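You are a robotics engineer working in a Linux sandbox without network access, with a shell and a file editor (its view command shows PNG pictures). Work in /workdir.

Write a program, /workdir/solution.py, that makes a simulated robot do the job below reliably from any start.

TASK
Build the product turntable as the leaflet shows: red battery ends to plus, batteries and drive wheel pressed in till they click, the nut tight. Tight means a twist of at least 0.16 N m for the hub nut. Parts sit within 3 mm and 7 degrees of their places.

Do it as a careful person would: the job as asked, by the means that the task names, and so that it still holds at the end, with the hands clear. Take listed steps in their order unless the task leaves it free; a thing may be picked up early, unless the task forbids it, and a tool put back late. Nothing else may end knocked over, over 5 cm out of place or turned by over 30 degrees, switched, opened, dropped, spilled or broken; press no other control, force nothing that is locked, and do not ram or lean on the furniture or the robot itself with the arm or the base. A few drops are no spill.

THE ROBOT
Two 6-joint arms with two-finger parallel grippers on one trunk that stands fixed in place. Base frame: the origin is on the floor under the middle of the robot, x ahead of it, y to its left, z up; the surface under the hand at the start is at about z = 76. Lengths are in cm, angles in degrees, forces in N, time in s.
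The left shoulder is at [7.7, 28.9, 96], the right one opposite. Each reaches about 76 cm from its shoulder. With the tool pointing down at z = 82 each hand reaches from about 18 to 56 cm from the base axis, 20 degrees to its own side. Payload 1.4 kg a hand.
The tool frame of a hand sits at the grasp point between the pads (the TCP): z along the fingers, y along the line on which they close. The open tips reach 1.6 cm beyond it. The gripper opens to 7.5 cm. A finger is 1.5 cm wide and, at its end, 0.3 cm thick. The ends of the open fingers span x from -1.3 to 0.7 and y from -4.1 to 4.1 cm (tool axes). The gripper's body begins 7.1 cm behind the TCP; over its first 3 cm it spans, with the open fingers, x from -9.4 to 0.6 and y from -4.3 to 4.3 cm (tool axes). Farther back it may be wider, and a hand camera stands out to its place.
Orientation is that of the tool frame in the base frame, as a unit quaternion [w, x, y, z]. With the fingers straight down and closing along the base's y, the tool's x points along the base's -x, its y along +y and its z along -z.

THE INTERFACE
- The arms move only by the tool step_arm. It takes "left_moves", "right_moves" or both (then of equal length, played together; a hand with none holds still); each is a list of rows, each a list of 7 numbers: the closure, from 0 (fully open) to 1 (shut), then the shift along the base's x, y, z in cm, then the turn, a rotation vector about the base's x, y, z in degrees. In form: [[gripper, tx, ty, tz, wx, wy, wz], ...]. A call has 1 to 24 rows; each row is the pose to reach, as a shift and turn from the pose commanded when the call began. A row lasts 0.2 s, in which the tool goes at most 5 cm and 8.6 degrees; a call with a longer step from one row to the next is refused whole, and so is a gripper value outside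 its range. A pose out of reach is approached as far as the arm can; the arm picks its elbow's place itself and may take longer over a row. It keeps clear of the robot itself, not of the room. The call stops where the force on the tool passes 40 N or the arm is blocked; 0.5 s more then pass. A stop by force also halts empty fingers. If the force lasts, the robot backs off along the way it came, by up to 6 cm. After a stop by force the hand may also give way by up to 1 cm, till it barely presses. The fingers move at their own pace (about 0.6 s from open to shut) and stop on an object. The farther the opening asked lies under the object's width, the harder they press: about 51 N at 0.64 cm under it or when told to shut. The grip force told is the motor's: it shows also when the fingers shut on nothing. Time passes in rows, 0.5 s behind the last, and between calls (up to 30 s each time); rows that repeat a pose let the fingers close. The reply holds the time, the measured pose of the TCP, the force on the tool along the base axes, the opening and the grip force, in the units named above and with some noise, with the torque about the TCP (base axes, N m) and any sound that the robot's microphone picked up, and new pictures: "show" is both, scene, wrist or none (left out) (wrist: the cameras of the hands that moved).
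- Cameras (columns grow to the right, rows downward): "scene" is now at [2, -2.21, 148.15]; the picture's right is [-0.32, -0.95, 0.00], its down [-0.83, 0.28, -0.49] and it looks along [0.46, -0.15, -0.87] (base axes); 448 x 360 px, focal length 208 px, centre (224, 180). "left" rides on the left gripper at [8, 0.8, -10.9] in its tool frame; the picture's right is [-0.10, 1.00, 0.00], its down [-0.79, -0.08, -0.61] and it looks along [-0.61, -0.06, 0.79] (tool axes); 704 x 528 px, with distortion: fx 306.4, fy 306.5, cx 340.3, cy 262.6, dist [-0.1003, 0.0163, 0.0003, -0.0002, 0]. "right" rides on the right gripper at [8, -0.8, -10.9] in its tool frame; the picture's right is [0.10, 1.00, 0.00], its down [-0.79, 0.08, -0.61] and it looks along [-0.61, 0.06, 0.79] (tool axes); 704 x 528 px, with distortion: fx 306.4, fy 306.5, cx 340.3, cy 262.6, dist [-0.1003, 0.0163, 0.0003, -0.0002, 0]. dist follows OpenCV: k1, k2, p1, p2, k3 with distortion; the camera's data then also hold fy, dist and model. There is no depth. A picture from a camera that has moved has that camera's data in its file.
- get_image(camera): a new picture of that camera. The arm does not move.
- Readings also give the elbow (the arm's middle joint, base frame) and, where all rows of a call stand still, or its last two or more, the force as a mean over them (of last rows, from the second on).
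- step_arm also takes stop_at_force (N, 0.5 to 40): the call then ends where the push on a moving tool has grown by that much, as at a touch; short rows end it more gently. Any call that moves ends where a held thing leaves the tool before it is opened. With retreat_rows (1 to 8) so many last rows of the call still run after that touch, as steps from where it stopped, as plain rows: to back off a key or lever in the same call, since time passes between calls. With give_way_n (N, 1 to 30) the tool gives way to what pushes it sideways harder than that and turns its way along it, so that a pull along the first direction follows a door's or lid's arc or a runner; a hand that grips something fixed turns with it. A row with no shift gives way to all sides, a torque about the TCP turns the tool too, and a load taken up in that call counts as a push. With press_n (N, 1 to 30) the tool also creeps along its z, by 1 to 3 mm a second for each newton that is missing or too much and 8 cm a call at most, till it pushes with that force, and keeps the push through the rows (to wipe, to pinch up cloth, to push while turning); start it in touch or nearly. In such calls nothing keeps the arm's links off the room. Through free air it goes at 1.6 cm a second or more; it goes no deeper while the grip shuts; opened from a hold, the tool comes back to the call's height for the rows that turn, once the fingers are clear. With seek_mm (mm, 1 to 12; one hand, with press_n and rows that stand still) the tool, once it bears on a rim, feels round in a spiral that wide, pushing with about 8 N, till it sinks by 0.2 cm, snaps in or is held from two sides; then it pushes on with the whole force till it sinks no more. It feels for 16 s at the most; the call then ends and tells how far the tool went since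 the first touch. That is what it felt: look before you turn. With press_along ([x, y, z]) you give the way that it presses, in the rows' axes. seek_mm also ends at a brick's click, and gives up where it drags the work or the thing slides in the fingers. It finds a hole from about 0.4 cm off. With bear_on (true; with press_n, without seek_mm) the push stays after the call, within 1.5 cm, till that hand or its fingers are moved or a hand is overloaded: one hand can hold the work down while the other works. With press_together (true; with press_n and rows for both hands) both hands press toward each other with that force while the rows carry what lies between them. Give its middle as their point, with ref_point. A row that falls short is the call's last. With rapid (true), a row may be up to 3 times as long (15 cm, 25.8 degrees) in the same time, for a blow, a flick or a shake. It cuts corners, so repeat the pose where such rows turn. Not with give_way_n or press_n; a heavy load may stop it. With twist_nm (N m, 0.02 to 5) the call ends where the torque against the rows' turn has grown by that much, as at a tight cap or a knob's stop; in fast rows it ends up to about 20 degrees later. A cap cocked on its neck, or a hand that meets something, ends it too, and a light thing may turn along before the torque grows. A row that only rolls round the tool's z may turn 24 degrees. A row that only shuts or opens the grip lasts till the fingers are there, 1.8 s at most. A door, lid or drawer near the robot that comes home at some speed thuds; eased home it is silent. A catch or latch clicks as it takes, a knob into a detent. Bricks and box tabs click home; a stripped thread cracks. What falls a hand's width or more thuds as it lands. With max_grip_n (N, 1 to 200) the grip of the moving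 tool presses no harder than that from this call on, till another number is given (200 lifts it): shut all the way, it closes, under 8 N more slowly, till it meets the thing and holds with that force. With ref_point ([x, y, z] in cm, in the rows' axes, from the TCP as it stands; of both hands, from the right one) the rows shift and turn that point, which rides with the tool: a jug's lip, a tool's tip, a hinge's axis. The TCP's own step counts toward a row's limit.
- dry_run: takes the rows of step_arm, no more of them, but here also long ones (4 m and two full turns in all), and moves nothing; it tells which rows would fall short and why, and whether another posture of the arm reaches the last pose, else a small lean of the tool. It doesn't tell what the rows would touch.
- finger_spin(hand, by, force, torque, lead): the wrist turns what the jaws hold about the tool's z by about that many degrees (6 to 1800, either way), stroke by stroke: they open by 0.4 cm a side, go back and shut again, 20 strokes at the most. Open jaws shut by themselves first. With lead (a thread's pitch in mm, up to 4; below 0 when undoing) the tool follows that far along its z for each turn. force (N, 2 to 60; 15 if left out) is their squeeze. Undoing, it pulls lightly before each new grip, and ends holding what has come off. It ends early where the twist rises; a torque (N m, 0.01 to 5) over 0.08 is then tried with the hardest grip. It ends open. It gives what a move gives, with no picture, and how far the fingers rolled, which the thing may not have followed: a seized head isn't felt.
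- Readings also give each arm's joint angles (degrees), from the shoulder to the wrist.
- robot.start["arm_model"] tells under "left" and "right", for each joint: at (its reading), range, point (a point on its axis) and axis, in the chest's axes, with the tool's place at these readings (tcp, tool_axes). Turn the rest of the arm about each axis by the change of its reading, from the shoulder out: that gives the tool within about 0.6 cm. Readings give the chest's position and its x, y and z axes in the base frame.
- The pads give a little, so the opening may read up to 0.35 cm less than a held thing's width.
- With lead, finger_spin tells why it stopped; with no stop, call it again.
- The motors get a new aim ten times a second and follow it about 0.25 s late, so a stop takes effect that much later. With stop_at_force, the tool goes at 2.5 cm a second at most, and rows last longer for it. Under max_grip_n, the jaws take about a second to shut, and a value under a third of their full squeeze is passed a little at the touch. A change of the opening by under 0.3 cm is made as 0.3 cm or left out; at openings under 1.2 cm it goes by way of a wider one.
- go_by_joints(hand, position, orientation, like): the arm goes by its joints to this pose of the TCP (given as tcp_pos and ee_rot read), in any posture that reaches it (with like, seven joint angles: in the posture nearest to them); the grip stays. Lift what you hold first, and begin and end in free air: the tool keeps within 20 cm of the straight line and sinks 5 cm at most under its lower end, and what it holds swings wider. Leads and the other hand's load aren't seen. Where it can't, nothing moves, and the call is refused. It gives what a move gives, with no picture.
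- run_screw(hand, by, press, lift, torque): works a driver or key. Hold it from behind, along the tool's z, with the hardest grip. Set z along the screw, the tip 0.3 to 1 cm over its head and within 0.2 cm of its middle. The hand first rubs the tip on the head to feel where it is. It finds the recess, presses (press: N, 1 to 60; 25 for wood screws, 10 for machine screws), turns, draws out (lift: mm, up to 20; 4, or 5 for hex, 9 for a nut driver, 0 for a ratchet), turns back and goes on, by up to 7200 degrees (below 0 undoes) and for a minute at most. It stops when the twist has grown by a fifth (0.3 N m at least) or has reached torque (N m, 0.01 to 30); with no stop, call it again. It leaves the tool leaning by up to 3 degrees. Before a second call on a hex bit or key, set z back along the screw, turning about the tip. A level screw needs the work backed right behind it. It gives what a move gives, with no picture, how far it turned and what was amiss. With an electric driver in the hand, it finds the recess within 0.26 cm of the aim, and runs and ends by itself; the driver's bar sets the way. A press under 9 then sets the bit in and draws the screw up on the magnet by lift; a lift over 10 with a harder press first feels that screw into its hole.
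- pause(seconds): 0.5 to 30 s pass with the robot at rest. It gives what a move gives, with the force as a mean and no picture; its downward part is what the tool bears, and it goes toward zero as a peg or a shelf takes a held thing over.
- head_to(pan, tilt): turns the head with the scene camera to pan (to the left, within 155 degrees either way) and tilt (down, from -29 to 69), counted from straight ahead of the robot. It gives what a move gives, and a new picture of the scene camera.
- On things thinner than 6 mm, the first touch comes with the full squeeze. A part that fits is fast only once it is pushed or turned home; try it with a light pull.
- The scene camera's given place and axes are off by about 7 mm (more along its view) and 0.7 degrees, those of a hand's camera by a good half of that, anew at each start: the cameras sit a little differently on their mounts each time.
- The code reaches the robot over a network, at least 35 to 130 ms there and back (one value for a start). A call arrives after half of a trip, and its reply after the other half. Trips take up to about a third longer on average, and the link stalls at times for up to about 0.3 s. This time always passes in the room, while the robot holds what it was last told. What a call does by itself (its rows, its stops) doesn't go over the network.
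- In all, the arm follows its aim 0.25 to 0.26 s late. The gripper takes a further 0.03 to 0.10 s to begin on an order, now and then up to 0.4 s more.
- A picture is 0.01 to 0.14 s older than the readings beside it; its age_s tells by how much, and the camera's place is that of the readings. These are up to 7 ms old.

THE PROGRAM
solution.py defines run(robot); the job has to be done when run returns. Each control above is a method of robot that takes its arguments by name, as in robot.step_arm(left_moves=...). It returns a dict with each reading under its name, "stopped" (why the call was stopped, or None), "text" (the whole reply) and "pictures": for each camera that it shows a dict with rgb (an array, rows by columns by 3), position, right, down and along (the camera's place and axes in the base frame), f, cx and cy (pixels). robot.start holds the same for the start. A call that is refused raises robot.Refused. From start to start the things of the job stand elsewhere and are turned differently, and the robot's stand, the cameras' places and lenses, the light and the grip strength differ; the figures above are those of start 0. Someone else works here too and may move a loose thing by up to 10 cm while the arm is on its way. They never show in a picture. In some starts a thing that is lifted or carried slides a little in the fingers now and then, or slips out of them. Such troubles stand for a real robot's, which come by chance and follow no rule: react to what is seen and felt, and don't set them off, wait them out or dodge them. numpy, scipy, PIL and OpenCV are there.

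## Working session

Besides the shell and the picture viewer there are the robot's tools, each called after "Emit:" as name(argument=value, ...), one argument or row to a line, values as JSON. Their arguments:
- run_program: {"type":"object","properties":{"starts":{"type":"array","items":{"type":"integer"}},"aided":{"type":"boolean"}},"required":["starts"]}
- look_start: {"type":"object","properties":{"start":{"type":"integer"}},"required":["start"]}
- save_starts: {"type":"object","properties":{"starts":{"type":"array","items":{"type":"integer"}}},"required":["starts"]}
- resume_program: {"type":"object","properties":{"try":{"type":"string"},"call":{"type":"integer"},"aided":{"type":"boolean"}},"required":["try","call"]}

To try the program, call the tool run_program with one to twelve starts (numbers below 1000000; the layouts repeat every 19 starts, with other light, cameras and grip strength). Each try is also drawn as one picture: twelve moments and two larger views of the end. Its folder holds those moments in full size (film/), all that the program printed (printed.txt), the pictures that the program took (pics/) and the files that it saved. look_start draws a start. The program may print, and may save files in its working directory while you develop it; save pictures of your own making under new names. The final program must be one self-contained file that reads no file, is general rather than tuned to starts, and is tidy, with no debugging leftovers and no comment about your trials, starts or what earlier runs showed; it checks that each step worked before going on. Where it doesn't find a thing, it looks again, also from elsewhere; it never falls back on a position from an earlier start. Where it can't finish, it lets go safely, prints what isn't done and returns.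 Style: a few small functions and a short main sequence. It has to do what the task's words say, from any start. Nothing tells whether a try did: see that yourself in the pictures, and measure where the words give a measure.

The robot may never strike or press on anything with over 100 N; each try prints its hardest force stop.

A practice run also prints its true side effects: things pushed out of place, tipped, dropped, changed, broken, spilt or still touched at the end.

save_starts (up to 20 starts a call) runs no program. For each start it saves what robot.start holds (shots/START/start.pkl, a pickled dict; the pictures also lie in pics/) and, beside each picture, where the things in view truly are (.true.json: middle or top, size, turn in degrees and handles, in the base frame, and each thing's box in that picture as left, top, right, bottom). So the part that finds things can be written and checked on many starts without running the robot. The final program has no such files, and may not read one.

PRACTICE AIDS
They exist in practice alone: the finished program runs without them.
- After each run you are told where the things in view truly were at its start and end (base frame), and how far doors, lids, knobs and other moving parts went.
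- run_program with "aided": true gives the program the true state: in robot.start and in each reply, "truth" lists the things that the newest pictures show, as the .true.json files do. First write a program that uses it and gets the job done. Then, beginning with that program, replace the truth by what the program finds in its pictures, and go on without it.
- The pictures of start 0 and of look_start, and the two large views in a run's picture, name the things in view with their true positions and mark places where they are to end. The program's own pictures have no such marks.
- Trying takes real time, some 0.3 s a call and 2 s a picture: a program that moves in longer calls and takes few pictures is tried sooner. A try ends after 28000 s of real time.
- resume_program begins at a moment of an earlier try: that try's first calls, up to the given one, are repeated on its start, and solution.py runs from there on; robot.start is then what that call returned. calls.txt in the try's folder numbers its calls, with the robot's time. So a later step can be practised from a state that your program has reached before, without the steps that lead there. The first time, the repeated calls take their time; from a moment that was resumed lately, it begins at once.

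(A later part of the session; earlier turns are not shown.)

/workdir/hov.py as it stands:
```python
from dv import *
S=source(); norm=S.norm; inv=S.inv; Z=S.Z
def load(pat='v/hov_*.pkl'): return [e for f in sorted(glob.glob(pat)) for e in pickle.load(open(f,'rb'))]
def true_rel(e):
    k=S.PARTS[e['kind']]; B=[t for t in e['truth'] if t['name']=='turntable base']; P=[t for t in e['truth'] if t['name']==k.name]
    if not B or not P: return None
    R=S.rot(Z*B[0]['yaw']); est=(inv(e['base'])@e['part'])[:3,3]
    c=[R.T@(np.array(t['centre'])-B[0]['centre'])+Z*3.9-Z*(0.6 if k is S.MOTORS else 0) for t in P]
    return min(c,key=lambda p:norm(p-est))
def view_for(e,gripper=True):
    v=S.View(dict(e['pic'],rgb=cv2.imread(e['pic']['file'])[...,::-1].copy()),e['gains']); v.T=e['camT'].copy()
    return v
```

```bash
cd /workdir && cat src/j_handle.py src/k_nut.py src/z_main.py dev.py
```

```text
# ---------------------------------------------------------------- taking, carrying and fitting a part

def backed(T, distance):
    return T @ pose(-Z * distance)


class Doubt:
    """How far a held part may truly lie from where it is seen, mostly along the camera's ray: a cloud of weighted errors."""

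    def __init__(self, ray, across):
        errors = RANDOM.normal(0, across, (4000, 3)) + RANDOM.normal(0, 0.22, (4000, 1)) * ray
        self.errors, self.weights = errors * RANDOM.choice([1, 1, 1, 1, 2], (4000, 1)), np.ones(4000)

    def best_aim(self):
        aims = -RANDOM.choice(self.errors, 300, p=self.weights / self.weights.sum()) * [1, 1, 0]
        return aims[(np.exp(-norm((aims[:, None] + self.errors)[..., :2], axis=2) ** 2 / 0.03) @ self.weights).argmax()]

    def landed(self, place, seat):
        """Learn from the place, counted from its seat, at which the part is seen held up. Returns the chance that it is in."""
        self.errors += RANDOM.normal(0, 0.015, self.errors.shape)
        places, axis = place + self.errors + RANDOM.normal(0, 0.045, self.errors.shape), seat.T[:3, 2]
        misses = places * [1, 1, 0]
        misses = norm(misses if axis[2] > 0.5 else (misses + np.outer(misses @ axis, axis)) / 2, axis=1)
        self.weights *= np.exp(-0.5 * ((places[:, 2] - np.interp(misses, *zip(*seat.funnel))) / 0.11) ** 2) + 0.02
        self.weights /= self.weights.sum()
        return self.weights @ (places[:, 2] < seat.funnel[0][1] + min(0.45, (seat.funnel[1][1] - seat.funnel[0][1]) / 2))


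class Hand:
    """An arm at work on one part. hold is the part's pose in the tool's axes while it is held."""

    def __init__(self, bench, part, carry):
        self.bench, self.part, self.shape, self.name = bench, part, part.shape, part.kind.name
        self.carry, self.arm, self.grip, self.hold = carry, carry.arm, carry.grip, None
        self.standoff = TIP + 0.6 - apply(inv(self.grip.T), self.shape.points)[:, 2].min()
        part.pose = carry.start

    def see_part(self):
        """Find the part anew before the open fingers. Returns the tool's pose for taking it."""
        T, quality = refit(self.arm.look(), self.shape, self.part.pose, 1.2, [0.3, 0.3, 0.3, 2, 2, 2])
        log('see_part', round(quality, 2), (T - self.part.pose)[:3, 3], round(angle(T[:3, 2], self.part.pose[:3, 2]), 1))
        if quality < 0.35:
            raise Trouble(f"the {self.name} isn't where it was")
        self.part.pose = T
        return T @ self.grip.T

    def take(self):
        arm, grip = self.arm, self.grip
        arm.other.park()
        arm.travel(backed(self.part.pose @ grip.T, self.standoff + 2), grip.width + ROOM)
        arm.settle(backed(self.see_part(), self.standoff), 0.2)
        goal = self.see_part()
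        arm.settle(backed(goal, self.standoff - 0.2), 0.12)
        arm.straight(goal)
        with suppress(Trouble):
            arm.settle(goal, 0.15)
        log('at part', gap(goal, arm.pose), arm.force)
        if norm(gap(goal, arm.pose)[:3]) > 0.6:
            raise Trouble(f"the fingers don't get round the {self.name}")
        middle = (inv(arm.pose) @ self.part.pose)[:3, 3]
        arm.set_opening(0, max_grip_n=self.part.kind.squeeze)
        log('width', arm.width, grip.width)
        self.check_width()
        self.hold = pose(middle * [1, 0, 1], grip.T[:3, :3].T)
        arm.load = apply(self.hold, self.shape.points)
        arm.straight(moved(arm.pose, Z * 4))
        self.see_hold(arm.look(), least_shift=0)

    def check_width(self):
        if not -0.55 < self.arm.width - self.grip.width < 0.25:
            raise Trouble(f"the {self.name} isn't held as it should be")

    def see_hold(self, view, least_shift=0.15):
        """Find how the part sits in the fingers, and mask it in the view. Its distance from the camera, which a picture
        tells poorly, is kept unless it has shifted. Steel mirrors what is around it, so a tilt of it has to show plainly."""
        self.check_width()
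        tool, closing = self.arm.pose, self.hold[1, :3]
        gripper, view.hidden = view.hidden, np.zeros_like(view.hidden)
        model = self.shape.among(solids_at(inv(self.hold), finger_solids(self.arm.width))).edges
        slack, wary = np.r_[0.1 - 0.05 * abs(closing), 0.5 + 1.5 * abs(closing)], 0.25 if "steel" in self.shape.faces else 0.1
        ray, fits = unit((tool @ self.hold - view.T)[:3, 3]), []
        for tilt, farther in ((0, 0), (0, -0.6), (0, 0.6), (-8, 0), (8, 0), (-18, 0), (18, 0)):
            start = moved(tool @ self.hold @ turned(closing * tilt), ray * farther)
            for guess in [start] + ranked(view, model, [start], 1):
                T, quality = fit_pose([view], model, guess, slack, (4, 3, 2, 2))
                fits.append((T, quality - 0.08 * (guess is not start) - wary * (tilt != 0) - 0.2 * (farther != 0)))
        T, quality = best_of(fits)
        log('hold', round(quality, 2), gap(self.hold, inv(tool) @ T), (inv(tool) @ T)[:3, 3])
        if quality < 0.3:
            raise Trouble(f"the {self.name} has shifted in the fingers")
        shift = (T - tool @ self.hold)[:3, 3]
        if norm(np.cross(shift, ray)) < least_shift:
            T = moved(T, -ray * (shift @ ray))
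        self.hold, self.part.pose, view.hidden = inv(tool) @ T, T, gripper
        view.hide(self.part.points())

    def look_down(self, at_base=True):
        view = self.arm.look()
        self.see_hold(view)
        if at_base and not self.bench.see_base(view):
            raise Trouble("the base isn't where it was")

    def tool_for(self, T):
        """The tool's pose that brings the part to the pose T in the base."""
        return self.bench.product.pose @ T @ inv(self.hold)

    def offset(self, T):
        return (inv(self.bench.product.pose) @ self.part.pose - T)[:3, 3]

    def bring(self, T, hover):
        """Carry the part over the pose T in the base. The platter hides the base from there, so with it the base is seen from the side."""
        arm, over = self.arm, self.tool_for(moved(T, Z * hover))
        lookouts = [moved(over, Z * arm.lift_needed(over)) @ pose(np.array([-2, y, 0]) * (self.shape is PLATTER)) for y in (14, -14)]
        arm.travel(max(lookouts, key=lambda lookout: arm.chain.room(arm.joints(lookout))))
        self.look_down()
        cost = arm.costs(self.tool_for(T)[None], self.bench.obstacles(self.part) - Z * 0.6, LEVEL, arm.width, arm.width)[0]
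        if not np.isfinite(cost) or norm(gap(inv(self.grip.T), self.hold)[3:]) > 14:
            raise Trouble(f"the {self.name} is held askew")
        arm.travel(self.tool_for(moved(T, Z * (hover + 0.4))))

    def hover(self, T):
        """Hold the part at the pose T in the base, as the hand's camera sees both."""
        self.arm.glide([self.tool_for(T)])
        for _ in range(4):
            self.look_down(at_base=self.shape is not PLATTER)
            miss = gap(self.arm.pose, self.tool_for(T))
            log('miss', self.offset(T), miss[3:], rel_truth(self.name))
            if norm(miss[:3]) > 2:
                self.arm.travel(self.tool_for(T))
            self.arm.settle(self.tool_for(T), 0.11)
            if norm(miss[:3]) < 0.5 and norm(miss[3:]) < 2.5:
                return
        raise Trouble(f"the {self.name} doesn't come to rest over its place")

    def feel_in(self, T, seat):
        """Lower the part to the pose T in the base. Where it is held up, lift it and try the likeliest spot; where that is unclear,
        feel the height of the seat's rim for comparison. Returns whether it went in."""
        arm, hidden, rim, drifts = self.arm, self.shape is PLATTER, seat.funnel[1][1], [np.zeros(3)] * 2
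        tool = (inv(self.bench.product.pose) @ self.tool_for(T))[:3, :3]
        doubt = Doubt(tool @ unit((self.hold - arm.mount)[:3, 3]), 0.18 if hidden else 0.08)
        height, unclear = seat.funnel[-1][1] + 0.6, False
        for peck in range(20 if hidden else 10):
            aim = moved(T, unit(tool[:, 1] * [1, 1, 0]) * 0.45 if unclear else doubt.best_aim() - np.mean(drifts, axis=0))
            self.hover(moved(aim, Z * height))
            arm.heard = ""
            arm.sink(self.tool_for(aim), height, lowest=-1.6)
            self.look_down(at_base=not hidden)
            place, chance = self.offset(T), doubt.landed(self.offset(T), seat)
            log('peck', peck, self.name, 'aim', (aim - T)[:2, 3], 'at', place, 'chance %.2f' % chance, 'err', doubt.weights @ doubt.errors, 'ray', tool @ unit((self.hold - arm.mount)[:3, 3]), rel_truth(self.name))
            if "snap" in arm.heard or (chance > 0.45 and arm.press_till_click(self.part.pose[:3, 3]) if seat.clicks else chance > 0.78):
                return True
            drifts.append(self.offset(aim).clip(-0.3, 0.3) * [1, 1, 0])
            height, unclear = max(place[2] + rim * (chance > 0.3), rim - 0.2) + 0.55, chance > 0.3 and not (unclear or seat.clicks)
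            arm.glide([moved(arm.pose, Z * (height - place[2]))])
        return False

    def fit(self, seat):
        """Take the part to its seat and check it there: by its click, or else by eye."""
        T = inv(self.bench.product.pose) @ self.carry.end
        self.take()
        for _ in range(2):
            self.bring(T, seat.funnel[-1][1] + 0.6)
            if self.feel_in(T, seat):
                self.let_go()
                if seat.clicks:
                    return self.bench.add(self.part, T)
                if self.bench.confirm(self.arm, self.part, T):
                    return None
                raise Trouble(f"the {self.name} doesn't sit right")
        raise Trouble(f"the {self.name} doesn't go into its place")

    def set_down(self, T):
        """Lower the part onto the board, where it is to have about the pose T."""
        goal = T @ self.grip.T
        goal = moved(goal, (T - goal @ self.hold)[:3, 3])
        self.arm.travel(moved(goal, Z * 1.5))
        self.check_width()
        self.arm.sink(goal, 1.5, lowest=-2.2)
        self.part.pose = self.arm.pose @ self.hold

    def relay(self):
        self.take()
        self.set_down(self.carry.end)
        self.let_go()

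    def let_go(self):
        arm, self.hold = self.arm, None
        arm.relax()
        arm.set_opening(max(arm.width + LEAST_ROOM * arm.closure, self.grip.width + LEAST_ROOM))
        arm.load = NOTHING
        arm.straight(backed(arm.pose, self.standoff + 1))

    def give_up(self):
        """Get the hand free. What it still holds goes back to where it was taken from."""
        if self.hold is not None:
            self.part.pose = self.arm.pose @ self.hold
            with suppress(Trouble):
                if self.arm.width > 0.5:
                    self.set_down(self.carry.start)
        with suppress(Trouble):
            self.let_go()


# ---------------------------------------------------------------- tightening the nut

NUT_LOOSE, NUT_HOME, NUT_PITCH = 8.0, 7.28, 0.125
TURNING_GRIPS = grips(UPRIGHT, 2.95, 0.25, (0, 8, 16, 24, 32))
TURNING_OPENING, TIGHT = 5.5, 0.18


def longest_stroke(bench):
    """The arm and the tool's poses in the nut's axes, 10 degrees apart and clockwise, for the best stroke round the hub."""
    strokes, hub, obstacles = [], bench.product.pose @ pose(Z * NUT_LOOSE), bench.obstacles()
    obstacles = obstacles[norm(obstacles - hub[:3, 3], axis=1) > 1.8]
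    for arm in bench.arms:
        for grip in TURNING_GRIPS:
            circle = np.array([turned(Z * -turn) @ grip.T for turn in range(0, 360, 10)])
            costs = arm.costs(hub @ circle, obstacles, LEVEL, grip.width, TURNING_OPENING, 2)
            for first in range(36):
                run = np.roll(costs, -first)[:19]
                run = run[:np.cumprod(run < 4).sum()]
                if len(run) > 3:
                    strokes.append((len(run) / (1 + run.mean()), arm, np.roll(circle, -first, 0)[:len(run)]))
    if not strokes:
        raise Trouble("no arm can turn the hub nut")
    return max(strokes, key=lambda stroke: stroke[0])[1:]


def twist(arm, hub):
    """The torque that the hand feels about the hub's axis."""
    return (arm.moment + np.cross((arm.pose - hub)[:3, 3] / 100, arm.force)) @ hub[:3, 2]


class Wrench:
    """Turns the nut stroke by stroke, and keeps count of the turns and of the twists felt while the nut ran free."""

    def __init__(self, bench):
        self.bench, self.turns, self.free = bench, 0, {}

    def nut(self):
        return pose(Z * max(NUT_HOME, NUT_LOOSE - self.turns * NUT_PITCH))

    def stroke(self, arm, hub, poses):
        """Turn the gripped nut through one stroke. Returns True as soon as it has twisted back twice running."""
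        stride, firm = 3 if self.turns < 4.5 else 1, 0
        for first in range(1, len(poses), stride):
            steps, free = poses[first:first + stride], self.free.setdefault((arm.side, (first - 1) // 3), [])
            arm.glide(moved(hub, -Z * (0.45 if self.turns < 1.5 else 0.1)) @ steps, pace=2)
            self.turns += len(steps) / 36
            log('tw', round(self.turns, 2), round(twist(arm, hub), 2), len(free) and round(np.median(free), 2), arm.force)
            if free and twist(arm, hub) > np.median(free) + TIGHT:
                firm += 1
            else:
                firm = 0
                free.append(twist(arm, hub))
            if firm == 2:
                return True
        return False

    def turn_till_tight(self):
        bench, product, tight = self.bench, self.bench.product, False
        arm, poses = longest_stroke(bench)
        log('stroke', arm.side, len(poses), round(angle(poses[0][:3, 2], -Z)))
        arm.other.park()
        arm.travel(product.pose @ pose(Z * (NUT_LOOSE + 3.5)) @ poses[0], TURNING_OPENING)
        while not tight:
            if self.turns > 9:
                raise Trouble("the hub nut doesn't get tight")
            if not bench.see_base(arm.look()):
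                raise Trouble("the base isn't where it was")
            hub = product.pose @ self.nut()
            arm.straight(hub @ poses[0])
            arm.settle(hub @ poses[0], 0.15)
            arm.set_opening(0, max_grip_n=38)
            if not 2.4 < arm.width < 3.2:
                raise Trouble("the hub nut isn't between the fingers")
            tight = self.stroke(arm, hub, poses)
            log('turns %.2f' % self.turns, arm.width, tr('hub nut', 'turntable base'))
            arm.relax()
            arm.set_opening(TURNING_OPENING)
            arm.glide([backed(arm.pose, 3)] if tight else moved(hub, Z) @ poses[::-1], pace=3)
        return arm


# ---------------------------------------------------------------- the job

def fit_next(bench, seat):
    """Get a part into a seat. After a mishap, free the hand, look where things are and try another way."""
    mishaps = 0
    for _ in range(10):
        part, hand = easiest_part(bench, seat.kind, mishaps), None
        try:
            bench.locate(part)
            hand = Hand(bench, part, plan(bench, part, seat, mishaps))
            if hand.carry.to_seat:
                return hand.fit(seat)
            hand.relay()
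        except Trouble as trouble:
            print(f"Trying again: {trouble}.")
            mishaps += 1
            if hand:
                hand.give_up()
            bench.locate_base()
            if hand and norm((part.pose - bench.product.pose @ seat.T)[:2, 3]) < 2:
                part.pose = bench.product.pose @ seat.T
                if not seat.clicks and bench.confirm(hand.arm, part, seat.T):
                    return None
    raise Trouble(f"the {seat.kind.name} could not be fitted")


def free_hand(arm):
    """Open fingers that are shut, and take the hand away."""
    with suppress(Trouble):
        if arm.closure == 1:
            arm.relax()
            arm.set_opening(arm.width + ROOM)
        arm.park()


def tighten(bench, seat):
    """Tighten the nut that has been put on, and see that it has run down. If it has come off instead, put it on again."""
    wrench = Wrench(bench)
    for _ in range(4):
        try:
            arm = wrench.turn_till_tight()
            if bench.confirm(arm, bench.take_back(NUTS), pose(Z * NUT_HOME)):
                return
            raise Trouble("the hub nut is stiff but not seen down on the hub")
        except Trouble as trouble:
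            print(f"Trying again: {trouble}.")
            for arm in bench.arms:
                free_hand(arm)
            bench.locate_base()
            nut, arm = bench.take_back(NUTS), bench.nearest_first(bench.product.pose[:3, 3])[0]
            if not bench.confirm(arm, nut, wrench.nut()):
                wrench.turns = 0
                if not bench.confirm(arm, nut, seat.T):
                    fit_next(bench, seat)
    raise Trouble("the hub nut could not be tightened")


def run(robot):
    bench, to_do = Bench(robot), list(SEATS)
    try:
        bench.set_up()
        while to_do:
            fit_next(bench, to_do[0])
            if to_do[0].kind is NUTS:
                tighten(bench, to_do[0])
            to_do.pop(0)
        print("The turntable is built.")
    except Trouble as trouble:
        print(f"Stopped: {trouble}. Not done: {', '.join(seat.kind.name for seat in to_do)}.")
    for arm in bench.arms:
        free_hand(arm)


# ================================================================ development only
import pickle, time, builtins, os
np.set_printoptions(suppress=True,precision=2,linewidth=200)
REPLAY=os.environ.get('REPLAY')
LOG=None if REPLAY else open('log.txt','w')
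SPY=[]
def log(*a): builtins.print(f'[{SPY[0].n if SPY else 0}]',*a,file=LOG,flush=True)
TRUTH={}
def _strip(o):
    o=dict(o)
    if o.get('pictures'): o['pictures']={k:{a:b for a,b in p.items() if a!='rgb'} for k,p in o['pictures'].items()}
    return o
QUIET=('time_s','left joints','right joints','stops so far','left_','right_','chest','head pan','picture','Picture','truth')
class Halt(BaseException): pass
class Spy:
    def __init__(s,r):
        s.r=r; s.n=0; s.start=r.start; s.Refused=r.Refused; s.take(r.start); SPY[:]=[s]
        s.f=None if REPLAY else open('calls.pkl','wb')
        s.save('start',{},r.start)
    def save(s,k,a,o):
        if s.f: pickle.dump((k,a,_strip(o)),s.f); s.f.flush()
    def take(s,o):
        if o.get('truth'):
            for n in {t['name'] for t in o['truth']}: TRUTH[n]=[t for t in o['truth'] if t['name']==n]
    def __getattr__(s,k):
        def f(**a):
            if not REPLAY and (os.path.exists('/workdir/STOP') or os.path.exists('STOP')): raise Halt()
            try: o=getattr(s.r,k)(**a)
            except s.Refused as e:
                s.save(k,a,{'refused':str(e)}); log('REFUSED',k,e); raise
            s.n+=1; s.take(o); s.save(k,a,o)
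            extra=[l for l in o.get('text','').split('\n') if l.strip() and not l.startswith(QUIET)]
            if (o.get('stopped') or extra) and k!='get_image': log('>>',k,o.get('stopped'),' / '.join(extra)[:400])
            return o
        return f
_look=Arm.look
def look(self):
    v=_look(self); v.n=self.robot.n; v.side=self.side; v.gains=self.gains; REPLAY and VIEWS.append(v); return v
Arm.look=look
VIEWS=[]

def save_state(b,tag):
    arms=[{k:v for k,v in a.__dict__.items() if k not in('robot','other')} for a in b.arms]
    names={id(k.shape):i for i,k in enumerate(PARTS)}
    for a in arms: a['chain']=a['chain'].__dict__
    if not REPLAY: pickle.dump(dict(arms=arms,board=b.board,ribs=b.ribs,base=b.product.pose,fitted=[(names[id(s)],T) for s,T in b.product.fitted],loose=[(names[id(p.shape)],p.pose) for p in b.loose]),open(f'state_{tag}.pkl','wb'))
    log('STATE',tag,'call',b.robot.n,'cpu %.0f'%time.process_time(),'wall %.0f'%(time.time()-T0))
T0=time.time()
def load_state(robot,path):
    d=pickle.load(open(path,'rb')); b=Bench.__new__(Bench); b.robot=robot; b.product=Product(); b.board=d.get('board'); b.ribs=d.get('ribs',NOTHING)
    b.arms=[Arm.__new__(Arm) for _ in range(2)]
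    for a,o,s in zip(b.arms,b.arms[::-1],d['arms']):
        c=Chain.__new__(Chain); c.__dict__.update(s['chain']); a.__dict__.update(s); a.chain=c; a.robot=robot; a.other=o; a.columns=np.vstack([ring(r, z, 2) + a.chain.foot * [1, y, 0] for r, y in ((6.5, 1), (9, -1)) for z in range(86, 112, 2)]+ [[PLATFORM_FRONT - 0.5, y, PLATFORM_TOP - 0.5] for y in range(-45, 46, 2)])
    b.product.pose=d['base']; b.product.fitted=[(PARTS[i].shape,T) for i,T in d['fitted']]; b.loose=[]
    for i,T in d['loose']: b.loose.append(Part(PARTS[i])); b.loose[-1].pose=T
    return b
def rel_truth(name):
    if 'turntable base' not in TRUTH: return ''
    B=TRUTH['turntable base'][0]; R=rot(Z*B['yaw'])
    return [(R.T@(np.array(t['centre'])-B['centre'])+Z*3.9,t.get('tilt'))+((round((t['yaw']-B['yaw'])%180),) if name=='roller' and t.get('yaw') is not None else ()) for t in TRUTH.get(name,[]) if norm(np.array(t['centre'])[:2]-B['centre'][:2])<9]
def tr(*names,near=None): return [(t['centre'],t['yaw'],t['tilt']) for n in names for t in TRUTH.get(n,[]) if near is None or norm(t['centre']-near)<4]
def print(*a): builtins.print(*a); log('PRINT',*a)
_fit_next,_tighten,_run=fit_next,tighten,run
def fit_next(bench,seat):
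    save_state(bench,len(bench.product.fitted)); return _fit_next(bench,seat)
def tighten(bench,seat):
    save_state(bench,'nut'); return _tighten(bench,seat)
def run(robot):
    try: _run(Spy(robot))
    except Halt: log('HALTED')
    except Exception:
        import traceback; log(traceback.format_exc()); raise
```

```bash
cd /workdir && cat pk2.py lg.sh pv.py c1.py z5.py | head -120; ls runs | tail -14
```

```text
"""pk2.py RUN regex : compact pecks"""
import glob,re,sys,numpy as np
def nums(s): return [float(x) for x in re.findall(r'-?\d+\.?\d*(?:e-?\d+)?',s)]
SE={'battery':[(-1.2,2.71,1.9),(-1.2,-2.71,1.9)],'motor':[(5.98,0,2.4)],'drive wheel':[(5.98,0,3.7)],'roller':[(2.83,5.3,3.4),(-6.01,0,3.4),(2.83,-5.3,3.4)],'platter':[(0,0,4.9)],'hub nut':[(0,0,8.0)],'plinth':[(0,0,7.0)]}
def pecks(pat):
  for d in sorted(glob.glob(f'runs/{pat}*')):
    for l in open(d+'/log.txt'):
        m=re.match(r'\[(\d+)\] peck (\d+) ([a-z ]+) aim (\[.*?\]) at (\[.*?\]) chance (\S+) err (\[.*?\]) ray (\[.*?\])(.*)',l)
        if m:
            t=np.array([nums(x)[:4] for x in m[9].replace('float64','').split('array')[1:]])
            yield dict(run=d[5:],call=int(m[1]),k=int(m[2]),name=m[3],aim=np.array(nums(m[4])),at=np.array(nums(m[5])),chance=float(m[6]),ray=np.array(nums(m[8])),truth=t)
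if __name__=='__main__':
  last=None
  for p in pecks(sys.argv[1]):
    if not re.search(sys.argv[2],p['name']): continue
    t=p['truth']
    if len(t):
        c=[(np.r_[x[:3]-s,x[3]]) for x in t for s in np.array(SE[p['name']])]
        c=[x for x in c if np.hypot(*x[:2])<1.5] or c
        t=max(c,key=lambda x:np.linalg.norm(x[:3])+x[3]/30)
    f=lambda v:' '.join('%.2f'%x for x in v).replace('0.','.')
    if p['k']==0: print('--',p['run'][-2:],p['name'],p['call'],'ray',f(p['ray']))
    print(f"  aim {f(p['aim'])} at {f(p['at'])} p {p['chance']} | {' '.join('%.1f'%x for x in t)}")
#!/bin/sh
# lg.sh run from to [pattern]
awk -v a=$2 -v b=$3 '{n=substr($1,2)+0; if(n>=a&&n<=b) print}' runs/$1/log.txt | grep -E "${4:-.}" | sed -e 's/array(//g; s/np.float64//g; s/  */ /g; s/\[ /[/g; s/ \]/]/g' | cut -c1-${W:-190}
"""pv.py RUN call call ... : tile of the pictures taken at (or next after) these calls"""
from dv import *
d=rundir(sys.argv[1]); rec=records(d); ims=[]
for c in map(int,sys.argv[2:]):
    i=next(i for i in range(c,len(rec)) if rec[i][2].get('pictures'))
    im=cv2.imread(next(iter(rec[i][2]['pictures'].values()))['file']); im=cv2.resize(im,(704,528)); cv2.putText(im,str(i),(8,24),0,.8,(0,255,255),2); ims.append(im)
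tile(ims,min(len(ims),int(os.environ.get('C',2))))
"""c1.py RUN colour call...: crops round the strongest blob of red"""
from dv import *
S=source(); d=rundir(sys.argv[1]); rec=records(d); ims=[]
name=sys.argv[2]; b=S.load_state(None,d+'/state_0.pkl')
for c in map(int,sys.argv[3:]):
    i=next(i for i in range(c,len(rec)) if rec[i][2].get('pictures')); o=rec[i][2]
    side=next(iter(o['pictures'])); im=cv2.imread(o['pictures'][side]['file'])
    j=max(j for j in range(i+1) if 'left_tcp_pos' in rec[j][2]); arm=b.arms[side=='right']; arm.note(rec[j][2])
    v=view_of(S,o,side); v.T=arm.pose@arm.mount
    off=b.product.pose[:3,3]-np.array([t for t in rec[0][2]['truth'] if t['name']=='turntable base'][0]['centre'])+[0,0,3.9]
    for t in o['truth']:
        if t['name']==name:
            cx,cy=v.project(np.array(t['centre'])+off); sc=float(os.environ.get('SC',3)); h=int(165/sc)
            M=np.array([[sc,0,-(cx-h)*sc],[0,sc,-(cy-h)*sc]],float)
            ims.append(cv2.warpAffine(im,M,(330,)*2,flags=cv2.INTER_CUBIC)); cv2.putText(ims[-1],'%d t%s'%(i,t['tilt']),(5,20),0,.6,(0,255,255),2)
tile(ims,min(4,len(ims)))
from dv import *
S=source(); inv=S.inv; ims=[]
for d in sorted(glob.glob('runs/03[46]_*')):
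    if not os.path.exists(d+'/state_0.pkl'): continue
    rec=records(d); b=S.load_state(None,d+'/state_0.pkl'); out=[]
    for arm in b.arms:
        arm.note(rec[0][2]); nominal=inv(arm.read)@view_of(S,rec[0][2],arm.side).T
        T=nominal@inv(arm.mount); ray=S.unit(S.Z*1.6-nominal[:3,3]); vs=[]
        for k,a,o in rec[:30]:
            if k=='get_image' and a['camera']==arm.side: v=view_of(S,o,arm.side); v.T=arm.mount; vs.append(v)
        E=S.finger_edges(S.OPEN); U,q=S.fit_pose(vs,lambda e:E,np.eye(4),[.5]*3+[.02]*3,(2,2))
        out.append(f'{arm.side[0]} {T[:3,3]} range {T[:3,3]@ray:.2f} q {q:.2f} f {vs[0].f[0]:.0f} err {arm.errors[:6].round(1)}')
        if d.endswith('77'):
            for v in vs[:2]:
                for y in (1,-1): ims.append(draw(S,v,np.eye(4),E,sc=3,half=55,centre=v.project([0,y*3.9,0.3])))
    print(d[5:],*out,sep=' | ')
tile(ims,4)
034_start71
035_start64
036_start76
036_start77
036_start79
036_start80
036_start82
036_start86
036_start87
036_start88
036_start91
036_start92
036_start93
036_start94
```

```bash
cd /workdir && python3 pk2.py 036 roller 2>&1 | cut -c1-220 | head -150
```

```text
-- 76 roller 230 ray -.64 .28 -.72
  aim -.00 .01 at -.08 .09 .21 p 0.91 | 0.2 -0.0 0.4 8.0
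-- 76 roller 266 ray .07 .70 -.71
  aim .01 -.01 at .12 .19 .13 p 0.92 | 0.1 -0.1 0.2 11.0
-- 76 roller 336 ray -.58 -.37 -.73
  aim .01 -.01 at -.14 -.04 -.08 p 0.98 | 0.1 0.0 0.1 38.0
-- 79 roller 272 ray -.64 .29 -.71
  aim .01 -.01 at -.12 .14 .10 p 0.96 | 0.1 0.0 0.2 170.0
-- 79 roller 302 ray .04 -.68 -.73
  aim .01 -.01 at -.03 -.19 -.06 p 0.98 | 0.0 0.0 0.0 157.0
-- 79 roller 332 ray -.57 -.35 -.75
  aim .01 .01 at -.22 -.06 -.19 p 0.99 | 0.0 0.0 0.0 157.0
-- 80 roller 319 ray -.84 .36 -.41
  aim .00 .01 at -.35 .21 .45 p 0.07 | 0.1 0.0 0.1 10.0
  aim .19 -.12 at -.36 .19 .44 p 0.04 | 0.1 -0.0 0.1 10.0
  aim .27 -.17 at -.34 .22 .46 p 0.02 | 0.1 0.0 0.1 9.0
  aim .31 -.24 at -.11 .20 .56 p 0.01 | 0.2 0.0 0.4 10.0
  aim .30 -.35 at .23 -.00 .77 p 0.0 | 0.1 0.0 0.2 9.0
  aim .20 -.38 at .01 -.04 .68 p 0.0 | -0.1 -0.0 0.1 10.0
  aim .88 -.41 at .15 -.00 .74 p 0.0 | 0.1 0.0 0.1 9.0
  aim .81 -.72 at .33 -.34 .90 p 0.0 | 0.1 -0.2 0.5 9.0
  aim -.09 -.33 at -.17 -.32 .72 p 0.0 | -0.5 -0.3 0.5 10.0
  aim .99 -.56 at .53 .18 .87 p 0.0 | 0.3 0.3 0.5 8.0
-- 80 roller 430 ray -.84 .36 -.39
  aim -.01 .00 at -.35 .18 .48 p 0.04 | -0.0 0.0 0.1 9.0
  aim .20 -.11 at -.35 .17 .49 p 0.02 | -0.0 0.0 0.1 9.0
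  aim .28 -.17 at -.38 .12 .48 p 0.01 | -0.0 -0.0 0.1 9.0
  aim .34 -.20 at -.30 .18 .52 p 0.0 | -0.0 0.0 0.2 9.0
  aim .37 -.25 at -.14 .25 .55 p 0.0 | 0.1 0.0 0.3 9.0
  aim .39 -.33 at -.35 .22 .49 p 0.0 | -0.0 0.0 0.1 8.0
  aim .41 -.33 at -.36 .25 .48 p 0.0 | -0.0 0.0 0.1 8.0
  aim .41 -.33 at .02 .34 .61 p 0.0 | 0.3 0.3 0.5 8.0
  aim .42 -.35 at -.01 .32 .62 p 0.0 | 0.3 0.2 0.5 8.0
  aim .42 -.36 at .09 .11 .69 p 0.0 | 0.3 -0.0 0.7 8.0
-- 80 roller 567 ray -.83 .36 -.42
  aim .00 .00 at -.33 .19 .44 p 0.09 | -0.0 0.0 0.0 11.0
  aim .21 -.11 at -.35 .15 .46 p 0.06 | -0.0 -0.0 0.0 10.0
  aim .28 -.17 at -.34 .19 .46 p 0.04 | -0.0 0.0 0.1 10.0
  aim .33 -.21 at .06 .35 .59 p 0.0 | 0.3 0.2 0.5 10.0
  aim .34 -.26 at -.23 .18 .50 p 0.0 | 0.1 0.0 0.2 10.0
  aim .40 -.31 at .12 .35 .60 p 0.0 | 0.3 0.3 0.5 11.0
  aim .39 -.33 at -.00 .22 .57 p 0.0 | 0.2 0.2 0.4 12.0
  aim .37 -.39 at -.31 .13 .45 p 0.0 | -0.0 -0.0 0.1 11.0
  aim .41 -.41 at -.30 .17 .44 p 0.0 | -0.0 -0.0 0.1 11.0
  aim .42 -.42 at -.31 .18 .43 p 0.0 | -0.0 0.0 0.1 12.0
-- 80 roller 664 ray -.82 .36 -.45
  aim .01 -.01 at -.37 .12 .41 p 0.15 | -0.0 -0.0 0.0 12.0
  aim .18 -.06 at -.33 .17 .41 p 0.11 | -0.0 -0.0 0.0 12.0
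  aim .25 -.13 at -.32 .19 .42 p 0.06 | -0.0 0.0 0.0 12.0
  aim .32 -.18 at .07 .33 .57 p 0.0 | 0.3 0.2 0.5 12.0
  aim .31 -.24 at -.32 .17 .42 p 0.03 | -0.0 0.0 0.0 12.0
  aim .36 -.28 at -.31 .17 .41 p 0.02 | -0.0 0.0 0.1 13.0
  aim .39 -.30 at -.31 .17 .41 p 0.02 | -0.0 -0.0 0.1 13.0
  aim .41 -.35 at -.30 .20 .41 p 0.01 | -0.0 0.0 0.1 13.0
  aim .40 -.36 at -.32 .17 .41 p 0.01 | -0.0 -0.0 0.1 13.0
  aim .41 -.37 at -.31 .17 .42 p 0.0 | -0.0 0.0 0.1 12.0
-- 80 roller 802 ray -.83 .36 -.41
  aim .01 -.01 at -.26 .20 .48 p 0.07 | 0.1 0.0 0.2 11.0
  aim .21 -.15 at -.25 .20 .51 p 0.03 | 0.1 0.0 0.2 10.0
  aim .29 -.23 at -.25 .19 .51 p 0.02 | 0.1 0.0 0.2 10.0
  aim .34 -.29 at -.26 .17 .52 p 0.02 | 0.1 0.0 0.2 10.0
  aim .38 -.30 at -.27 .16 .50 p 0.02 | 0.1 0.0 0.2 10.0
  aim .41 -.33 at .02 .29 .59 p 0.01 | 0.3 0.2 0.5 10.0
  aim .42 -.36 at .07 .06 .97 p 0.0 | 0.3 -0.0 0.7 8.0
  aim .41 -.38 at .02 .12 .95 p 0.0 | 0.3 0.1 0.6 8.0
  aim .40 -.41 at -.10 .04 .95 p 0.0 | 0.2 -0.0 0.5 8.0
  aim .43 -.42 at -.06 .03 .95 p 0.0 | 0.2 -0.2 0.6 8.0
-- 80 roller 973 ray -.04 .81 -.58
  aim -.00 .01 at -.18 .36 .53 p 0.02 | -0.2 0.0 0.7 53.0
  aim .06 -.16 at -.29 .30 .51 p 0.01 | -0.3 -0.1 0.7 54.0
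  aim .13 -.24 at -.42 .21 .37 p 0.1 | -0.4 -0.2 0.5 54.0
  aim .16 -.27 at -.16 .38 .52 p 0.0 | -0.1 0.0 0.7 54.0
  aim .20 -.29 at -.17 .29 .57 p 0.0 | -0.1 -0.0 0.7 54.0
  aim .20 -.32 at -.12 .22 .65 p 0.0 | -0.1 -0.1 0.8 54.0
  aim .20 -.37 at -.13 .21 .65 p 0.0 | -0.1 -0.1 0.8 54.0
  aim .21 -.41 at -.24 .22 .54 p 0.0 | -0.2 -0.1 0.7 54.0
  aim .23 -.42 at -.13 .04 .73 p 0.0 | -0.1 -0.3 0.9 54.0
  aim .22 -.52 at -.07 -.02 .82 p 0.0 | -0.0 -0.3 1.0 54.0
-- 80 roller 1080 ray -.04 .81 -.58
  aim -.00 -.02 at -.20 .37 .53 p 0.02 | -0.2 0.0 0.7 53.0
  aim .07 -.16 at -.25 .27 .52 p 0.01 | -0.2 -0.0 0.7 54.0
  aim .12 -.25 at -.24 .28 .50 p 0.01 | -0.2 -0.0 0.7 54.0
  aim .17 -.30 at -.21 .18 .57 p 0.0 | -0.2 -0.1 0.7 54.0
  aim .20 -.37 at -.17 .17 .63 p 0.0 | -0.1 -0.1 0.8 54.0
  aim .22 -.42 at -.16 .14 .65 p 0.0 | -0.1 -0.1 0.8 54.0
  aim .23 -.47 at -.16 .00 .73 p 0.0 | -0.1 -0.3 0.9 54.0
  aim .24 -.55 at -.20 .09 .65 p 0.0 | -0.1 -0.2 0.8 54.0
  aim .25 -.55 at -.22 -.05 .69 p 0.0 | -0.2 -0.3 0.9 54.0
  aim .30 -.62 at -.08 -.12 .87 p 0.0 | -0.0 -0.5 1.0 54.0
-- 80 roller 1240 ray -.04 .82 -.57
  aim -.00 -.03 at -.36 .29 .42 p 0.07 | -0.3 -0.2 0.6 52.0
  aim .13 -.13 at -.17 .33 .59 p 0.0 | -0.1 -0.0 0.8 52.0
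  aim .16 -.23 at -.13 .27 .65 p 0.0 | -0.1 -0.1 0.9 52.0
  aim .18 -.31 at -.06 .08 .81 p 0.0 | -0.0 -0.3 1.0 52.0
  aim .16 -.41 at -.26 .25 .55 p 0.01 | -0.2 -0.1 0.8 52.0
  aim .18 -.42 at -.24 .23 .57 p 0.0 | -0.2 -0.1 0.8 52.0
  aim .21 -.44 at -.21 .03 .70 p 0.01 | -0.1 -0.3 0.9 52.0
  aim .26 -.57 at -.05 .02 .85 p 0.0 | -0.0 -0.3 1.1 52.0
  aim .26 -.63 at -.00 -.16 1.00 p 0.0 | 0.1 -0.5 1.2 52.0
  aim .26 -.62 at -.22 -.04 .73 p 0.0 | -0.1 -0.5 0.9 52.0
-- 80 roller 1354 ray -.04 .82 -.58
  aim -.00 -.01 at -.18 .31 .58 p 0.01 | -0.1 -0.1 0.8 52.0
  aim .06 -.20 at -.33 .29 .45 p 0.03 | -0.2 -0.1 0.7 52.0
  aim .13 -.26 at -.22 .13 .63 p 0.0 | -0.1 -0.2 0.8 52.0
  aim .17 -.40 at -.18 .09 .70 p 0.0 | -0.1 -0.3 0.9 52.0
  aim .18 -.47 at -.16 -.04 .78 p 0.0 | -0.1 -0.5 1.0 52.0
  aim .21 -.59 at -.33 .02 .59 p 0.0 | -0.2 -0.5 0.8 53.0
  aim .23 -.61 at -.24 -.02 .71 p 0.0 | -0.1 -0.5 0.9 53.0
  aim .22 -.65 at -.16 -.14 .83 p 0.0 | -0.1 -0.5 1.0 52.0
  aim .30 -.71 at -.04 -.10 .92 p 0.0 | 0.1 -0.5 1.1 53.0
  aim .32 -.73 at -.06 -.22 .97 p 0.0 | -0.0 -0.5 1.2 53.0
-- 80 roller 1517 ray -.84 .36 -.41
  aim -.01 .01 at -.24 .30 .47 p 0.04 | 0.4 0.2 0.5 54.0
  aim .12 -.15 at -.31 .14 .48 p 0.02 | 0.3 0.1 0.5 54.0
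  aim .27 -.23 at -.16 .48 .49 p 0.0 | 0.4 0.2 0.5 55.0
  aim .31 -.26 at -.00 .36 .59 p 0.0 | 0.5 0.2 0.7 55.0
  aim .35 -.28 at .06 .39 .60 p 0.0 | 0.6 0.2 0.7 55.0
  aim .36 -.30 at -.09 .64 .50 p 0.0 | 0.4 0.3 0.5 55.0
  aim .37 -.30 at -.14 .28 .53 p 0.0 | 0.4 0.1 0.6 55.0
  aim .43 -.34 at .08 .22 .67 p 0.0 | 0.5 0.1 0.8 55.0
  aim .39 -.38 at .42 -.31 .92 p 0.0 | 0.9 -0.4 1.1 53.0
  aim .34 -.37 at .43 -.33 .92 p 0.0 | 1.0 -0.5 1.1 53.0
-- 80 roller 1618 ray -.83 .37 -.41
  aim -.00 -.00 at -.30 .21 .47 p 0.06 | 0.4 0.1 0.5 54.0
  aim .22 -.13 at -.20 .39 .49 p 0.01 | 0.4 0.2 0.5 55.0
  aim .27 -.21 at -.18 .50 .49 p 0.0 | 0.4 0.1 0.5 56.0
  aim .30 -.24 at -.13 .59 .50 p 0.0 | 0.4 0.1 0.5 56.0
  aim .32 -.27 at -.10 .23 .59 p 0.0 | 0.4 -0.0 0.7 56.0
  aim .32 -.34 at .07 .16 .70 p 0.0 | 0.5 -0.0 0.8 56.0
  aim .30 -.37 at -.08 .36 .56 p 0.0 | 0.4 0.1 0.6 56.0
  aim .33 -.37 at -.02 .10 .67 p 0.0 | 0.4 -0.1 0.8 55.0
  aim .35 -.43 at .33 -.48 .92 p 0.0 | 0.8 -0.7 1.1 54.0
  aim .37 -.38 at .40 -.39 .92 p 0.0 | 0.8 -0.6 1.1 54.0
-- 80 roller 1743 ray -.03 .82 -.57
  aim .00 .01 at -.37 .33 .38 p 0.09 | -0.4 -0.1 0.5 54.0
  aim .11 -.10 at -.22 .30 .54 p 0.0 | -0.2 -0.0 0.7 54.0
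  aim .15 -.23 at -.38 .33 .39 p 0.02 | -0.4 -0.1 0.6 55.0
  aim .18 -.25 at -.19 .34 .56 p 0.0 | -0.2 -0.0 0.7 54.0
  aim .21 -.29 at -.13 .19 .68 p 0.0 | -0.1 -0.1 0.8 54.0
  aim .20 -.36 at -.12 .14 .73 p 0.0 | -0.1 -0.2 0.9 54.0
  aim .23 -.44 at -.09 .05 .80 p 0.0 | -0.1 -0.3 1.0 54.0
  aim .27 -.53 at -.22 .12 .64 p 0.0 | -0.2 -0.2 0.8 55.0
  aim .30 -.57 at -.16 -.08 .80 p 0.0 | -0.1 -0.5 1.0 54.0
  aim .25 -.70 at -.11 -.18 .89 p 0.0 | -0.1 -0.5 1.0 54.0
-- 80 roller 1848 ray -.03 .82 -.57
  aim .01 .02 at -.12 .45 .59 p 0.01 | -0.1 0.0 0.8 54.0
  aim .04 -.14 at -.37 .33 .38 p 0.12 | -0.3 -0.1 0.5 55.0
  aim .11 -.17 at -.31 .31 .45 p 0.02 | -0.3 -0.1 0.6 54.0
  aim .15 -.24 at -.19 .27 .59 p 0.01 | -0.2 -0.1 0.7 54.0
  aim .16 -.30 at -.18 .28 .60 p 0.01 | -0.2 -0.0 0.8 55.0
```

```bash
cd /workdir && W=220 ./lg.sh 036_start80 285 335; cat dv.py; cat z4.py; python3 pv.py 036_start80 305 318 972 1516
```

```text
[285] sink -1.45 [0.04 -0.09 -0.26] [2. -5.2 7.2]
[286] hold 0.78 [-0.01 0. 0.01 0. -0.05 -0.] [-0.25 0.02 1.69]
[286] base 0.88 [0.02 -0.02 -0.18 -0.24 -0.05 -0.05]
[286] peck 0 drive wheel aim [-0.01 -0.01] at [0.05 0.09 -0.07] chance 0.96 err [-0.02 -0.01 0.15] ray [-0.01 -0.15 -0.99] [([6. , 0.1, 3.8]), 3)]
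[287] press 8 [0.2 -1.8 10.4] [0.01 0.12 -0.03] [-0.19 -0.03 -0.13 0.15 -0.22 0.06] 
[288] >> step_arm None heard: snap
[288] press 12 [-0.8 0.4 14.2] [-0.08 0.07 -0.01] [-0.36 -0.13 0.03 0.43 -0. 0.22] snap
[292] STATE 4 call 292 cpu 170 wall 1016
[295] inspect roller [([39.07, 23.51, 77.59]), [-0.95, 0.3 , -0.]), 0.95), ([39.09, 23.48, 77.53]), [-0.95, 0.31, 0.01]), 0.97)]
[297] inspect roller [([39.16, 23.79, 77.43]), [-0.96, 0.29, 0.03]), 0.9), ([39.16, 23.8 , 77.41]), [-0.96, 0.28, 0.03]), 0.9)]
[297] fused [39.06 23.63 77.64] [-0.95 0.3 0.01] 0.91 [([39.2, 23.1, 77.8], 163.0, 0)]
[297] plan roller to 0 right grip 0 take 3.3 end 15.7 total 19.0 direct 19.0 [56.14 -0.79 80.24] [-0.88 0.48 0.]
[301] see_part 0.92 [0.3 0.46 0.51] 0.5
[302] settled 1 [-0.05 -0.07 0.1]
[303] see_part 0.95 [0.08 0.12 -0.02] 0.7
[304] settled 1 [0.05 -0.01 0.01]
[305] settled 0 [-0.05 -0.06 0.1]
[305] at part [-0.01 0.03 -0.12 0.07 0.04 0.] [-7.6 -10. 1.7]
[306] width 1.7 1.8
[308] hold 0.85 [-0.03 0.01 0.01 -0.04 0.01 0.] [0.04 0.01 1.73]
[310] hold 0.85 [0. 0.01 -0. -0.03 -0.02 0.] [0.04 0.01 1.74]
[310] base 0.85 [0.06 0.03 0.03 0.73 0.7 0.02]
[313] hold 0.81 [-0. 0.01 -0. -0.04 0.01 0.] [0.05 0. 1.74]
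[313] base 0.74 [-0.02 -0. -0.09 -0.04 -0.09 -0.25]
[313] miss [0.03 0.06 0.17] [-0.04 0.11 -0.04] [([3.11, 5.26, 4.8]), 11, 63)]
[313] settled 0 [0.05 -0.03 0.17]
[314] sink 0.65 [-0.09 0.01 0.58] [3.2 1.1 0.9]
[315] sink 0.15 [0.05 0.05 0.4] [-3.2 -1.4 1.4]
[316] sink -0.35 [0.13 0.16 -0.06] [-4.2 -2.1 2.7]
[317] sink -0.85 [0.09 0.23 -0.07] [3. 1. 6.1]
[318] sink -1.35 [0.16 0.1 -0.12] [0.9 -0.1 8.6]
[319] hold 0.37 [0.42 -0.3 0.04 0.2 0.01 -2.22] [-0.37 0.04 1.43]
[319] base 0.73 [0.06 0.02 -0.07 -0.03 -0.02 0.18]
[319] peck 0 roller aim [0. 0.01] at [-0.35 0.21 0.45] chance 0.07 err [-0.08 0.05 0.] ray [-0.84 0.36 -0.41] [([2.91, 5.35, 3.5]), 10, 63)]
[322] hold 0.56 [-0.43 0.28 0.05 0.08 -0.22 2.25] [0.04 0.09 1.73]
[322] base 0.75 [-0.14 -0.11 0.09 0.04 -0.05 0.11]
[322] miss [0.19 0.14 -0.18] [-0.28 -1.48 0.02] [([3.51, 5.26, 4.3]), 13, 63)]
[326] settled 4 [0.11 -0.04 -0.19]
[327] sink 0.5 [0.17 0.17 0.43] [-2.4 -1.3 0.8]
[328] sink -0.0 [0.29 0.18 0.22] [3.5 2.5 1.4]
[329] sink -0.5 [0.21 0.27 -0.07] [-1. 0.9 4.]
[330] sink -1.0 [0.24 0.23 -0.09] [-6.1 -1.8 2.1]
[331] hold 0.38 [0.41 -0.28 -0.06 -0.14 0.26 -1.88] [-0.37 0.03 1.45]
[331] base 0.73 [0.13 0.09 -0.04 -0.14 0.09 -0.1]
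[331] peck 1 roller aim [0.19 -0.12] at [-0.36 0.19 0.44] chance 0.04 err [-0.11 0.06 0.03] ray [-0.83 0.36 -0.41] [([2.91, 5.25, 3.5]), 10, 63)]
[334] hold 0.59 [-0.41 0.28 -0.05 -0.23 -0.01 2.22] [0.04 -0.01 1.74]
[334] base 0.74 [0.02 0.01 0.03 0.07 -0.06 -0.15]
[334] miss [-0.02 -0.03 -0.19] [0.06 -1.49 0.11] [([3.31, 4.96, 4.3]), 12, 63)]
[334] settled 0 [-0.01 0.06 -0.17]
[335] sink 0.49 [0.3 0.32 0.47] [11.1 5.8 -0.7]
"""dev vision helpers"""
from rp import *
def view_of(S,o,side,gains=1.0): return S.View(with_rgb(o)['pictures'][side],gains)
def draw(S,view,T,edges,sc=4,half=60,centre=None,col=(255,0,255),im=None):
    uv,n,seen=S.in_picture(view,T,edges); c=np.rint(view.project(T[:3,3]) if centre is None else centre).astype(int)
    if im is None:
        M=np.array([[sc,0,-(c[0]-half)*sc],[0,sc,-(c[1]-half)*sc]],float)
        im=cv2.warpAffine(view.rgb[...,::-1].copy(),M,(int(2*half*sc),)*2,flags=cv2.INTER_CUBIC)
    for p,s in zip(uv,seen):
        if s: cv2.circle(im,tuple(np.rint((p-c+half)*sc).astype(int)),1,col,-1)
    return im
def tile(ims,cols,out='v/a.png'):
    ims=list(ims)
    while len(ims)%cols: ims.append(ims[0]*0)
    cv2.imwrite(out,np.vstack([np.hstack(ims[i:i+cols]) for i in range(0,len(ims),cols)]))
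def run_views(S,d,state):
    """calibrated hand views of a recorded run"""
    rec=records(d); b=S.load_state(None,state); views=[]; truth=None
    for i,(k,a,o) in enumerate(rec):
        if 'left_tcp_pos' in o:
            for arm in b.arms: arm.note(o)
        if k=='get_image' and a['camera']!='scene':
            arm=b.arms[a['camera']=='right']; v=view_of(S,o,arm.side,arm.gains)
            v.q,v.width,v.arm,v.gains=arm.q,arm.width,arm,arm.gains; arm.place_view(v); v.i=i; v.tool=arm.pose; v.truth=o.get('truth',[]); views.append(v)
    return b,views
def truth_of(v,name): return [np.array(t['centre']) for t in v.truth if t['name']==name]
from hov import *
ims=[]
for e in load(f'v/hov_034_start{sys.argv[1]}.pkl'):
    if e['i'] in map(int,sys.argv[2:]):
        k=S.PARTS[e['kind']]; v=view_for(e); T=e['part']
        im=draw(S,v,T,k.shape.edges(S.apply(inv(T),v.T[:3,3])),sc=float(os.environ.get('SC',1.3)),half=int(221/float(os.environ.get('SC',1.3)))); ims.append(cv2.resize(im,(440,440)))
tile(ims,3)
```

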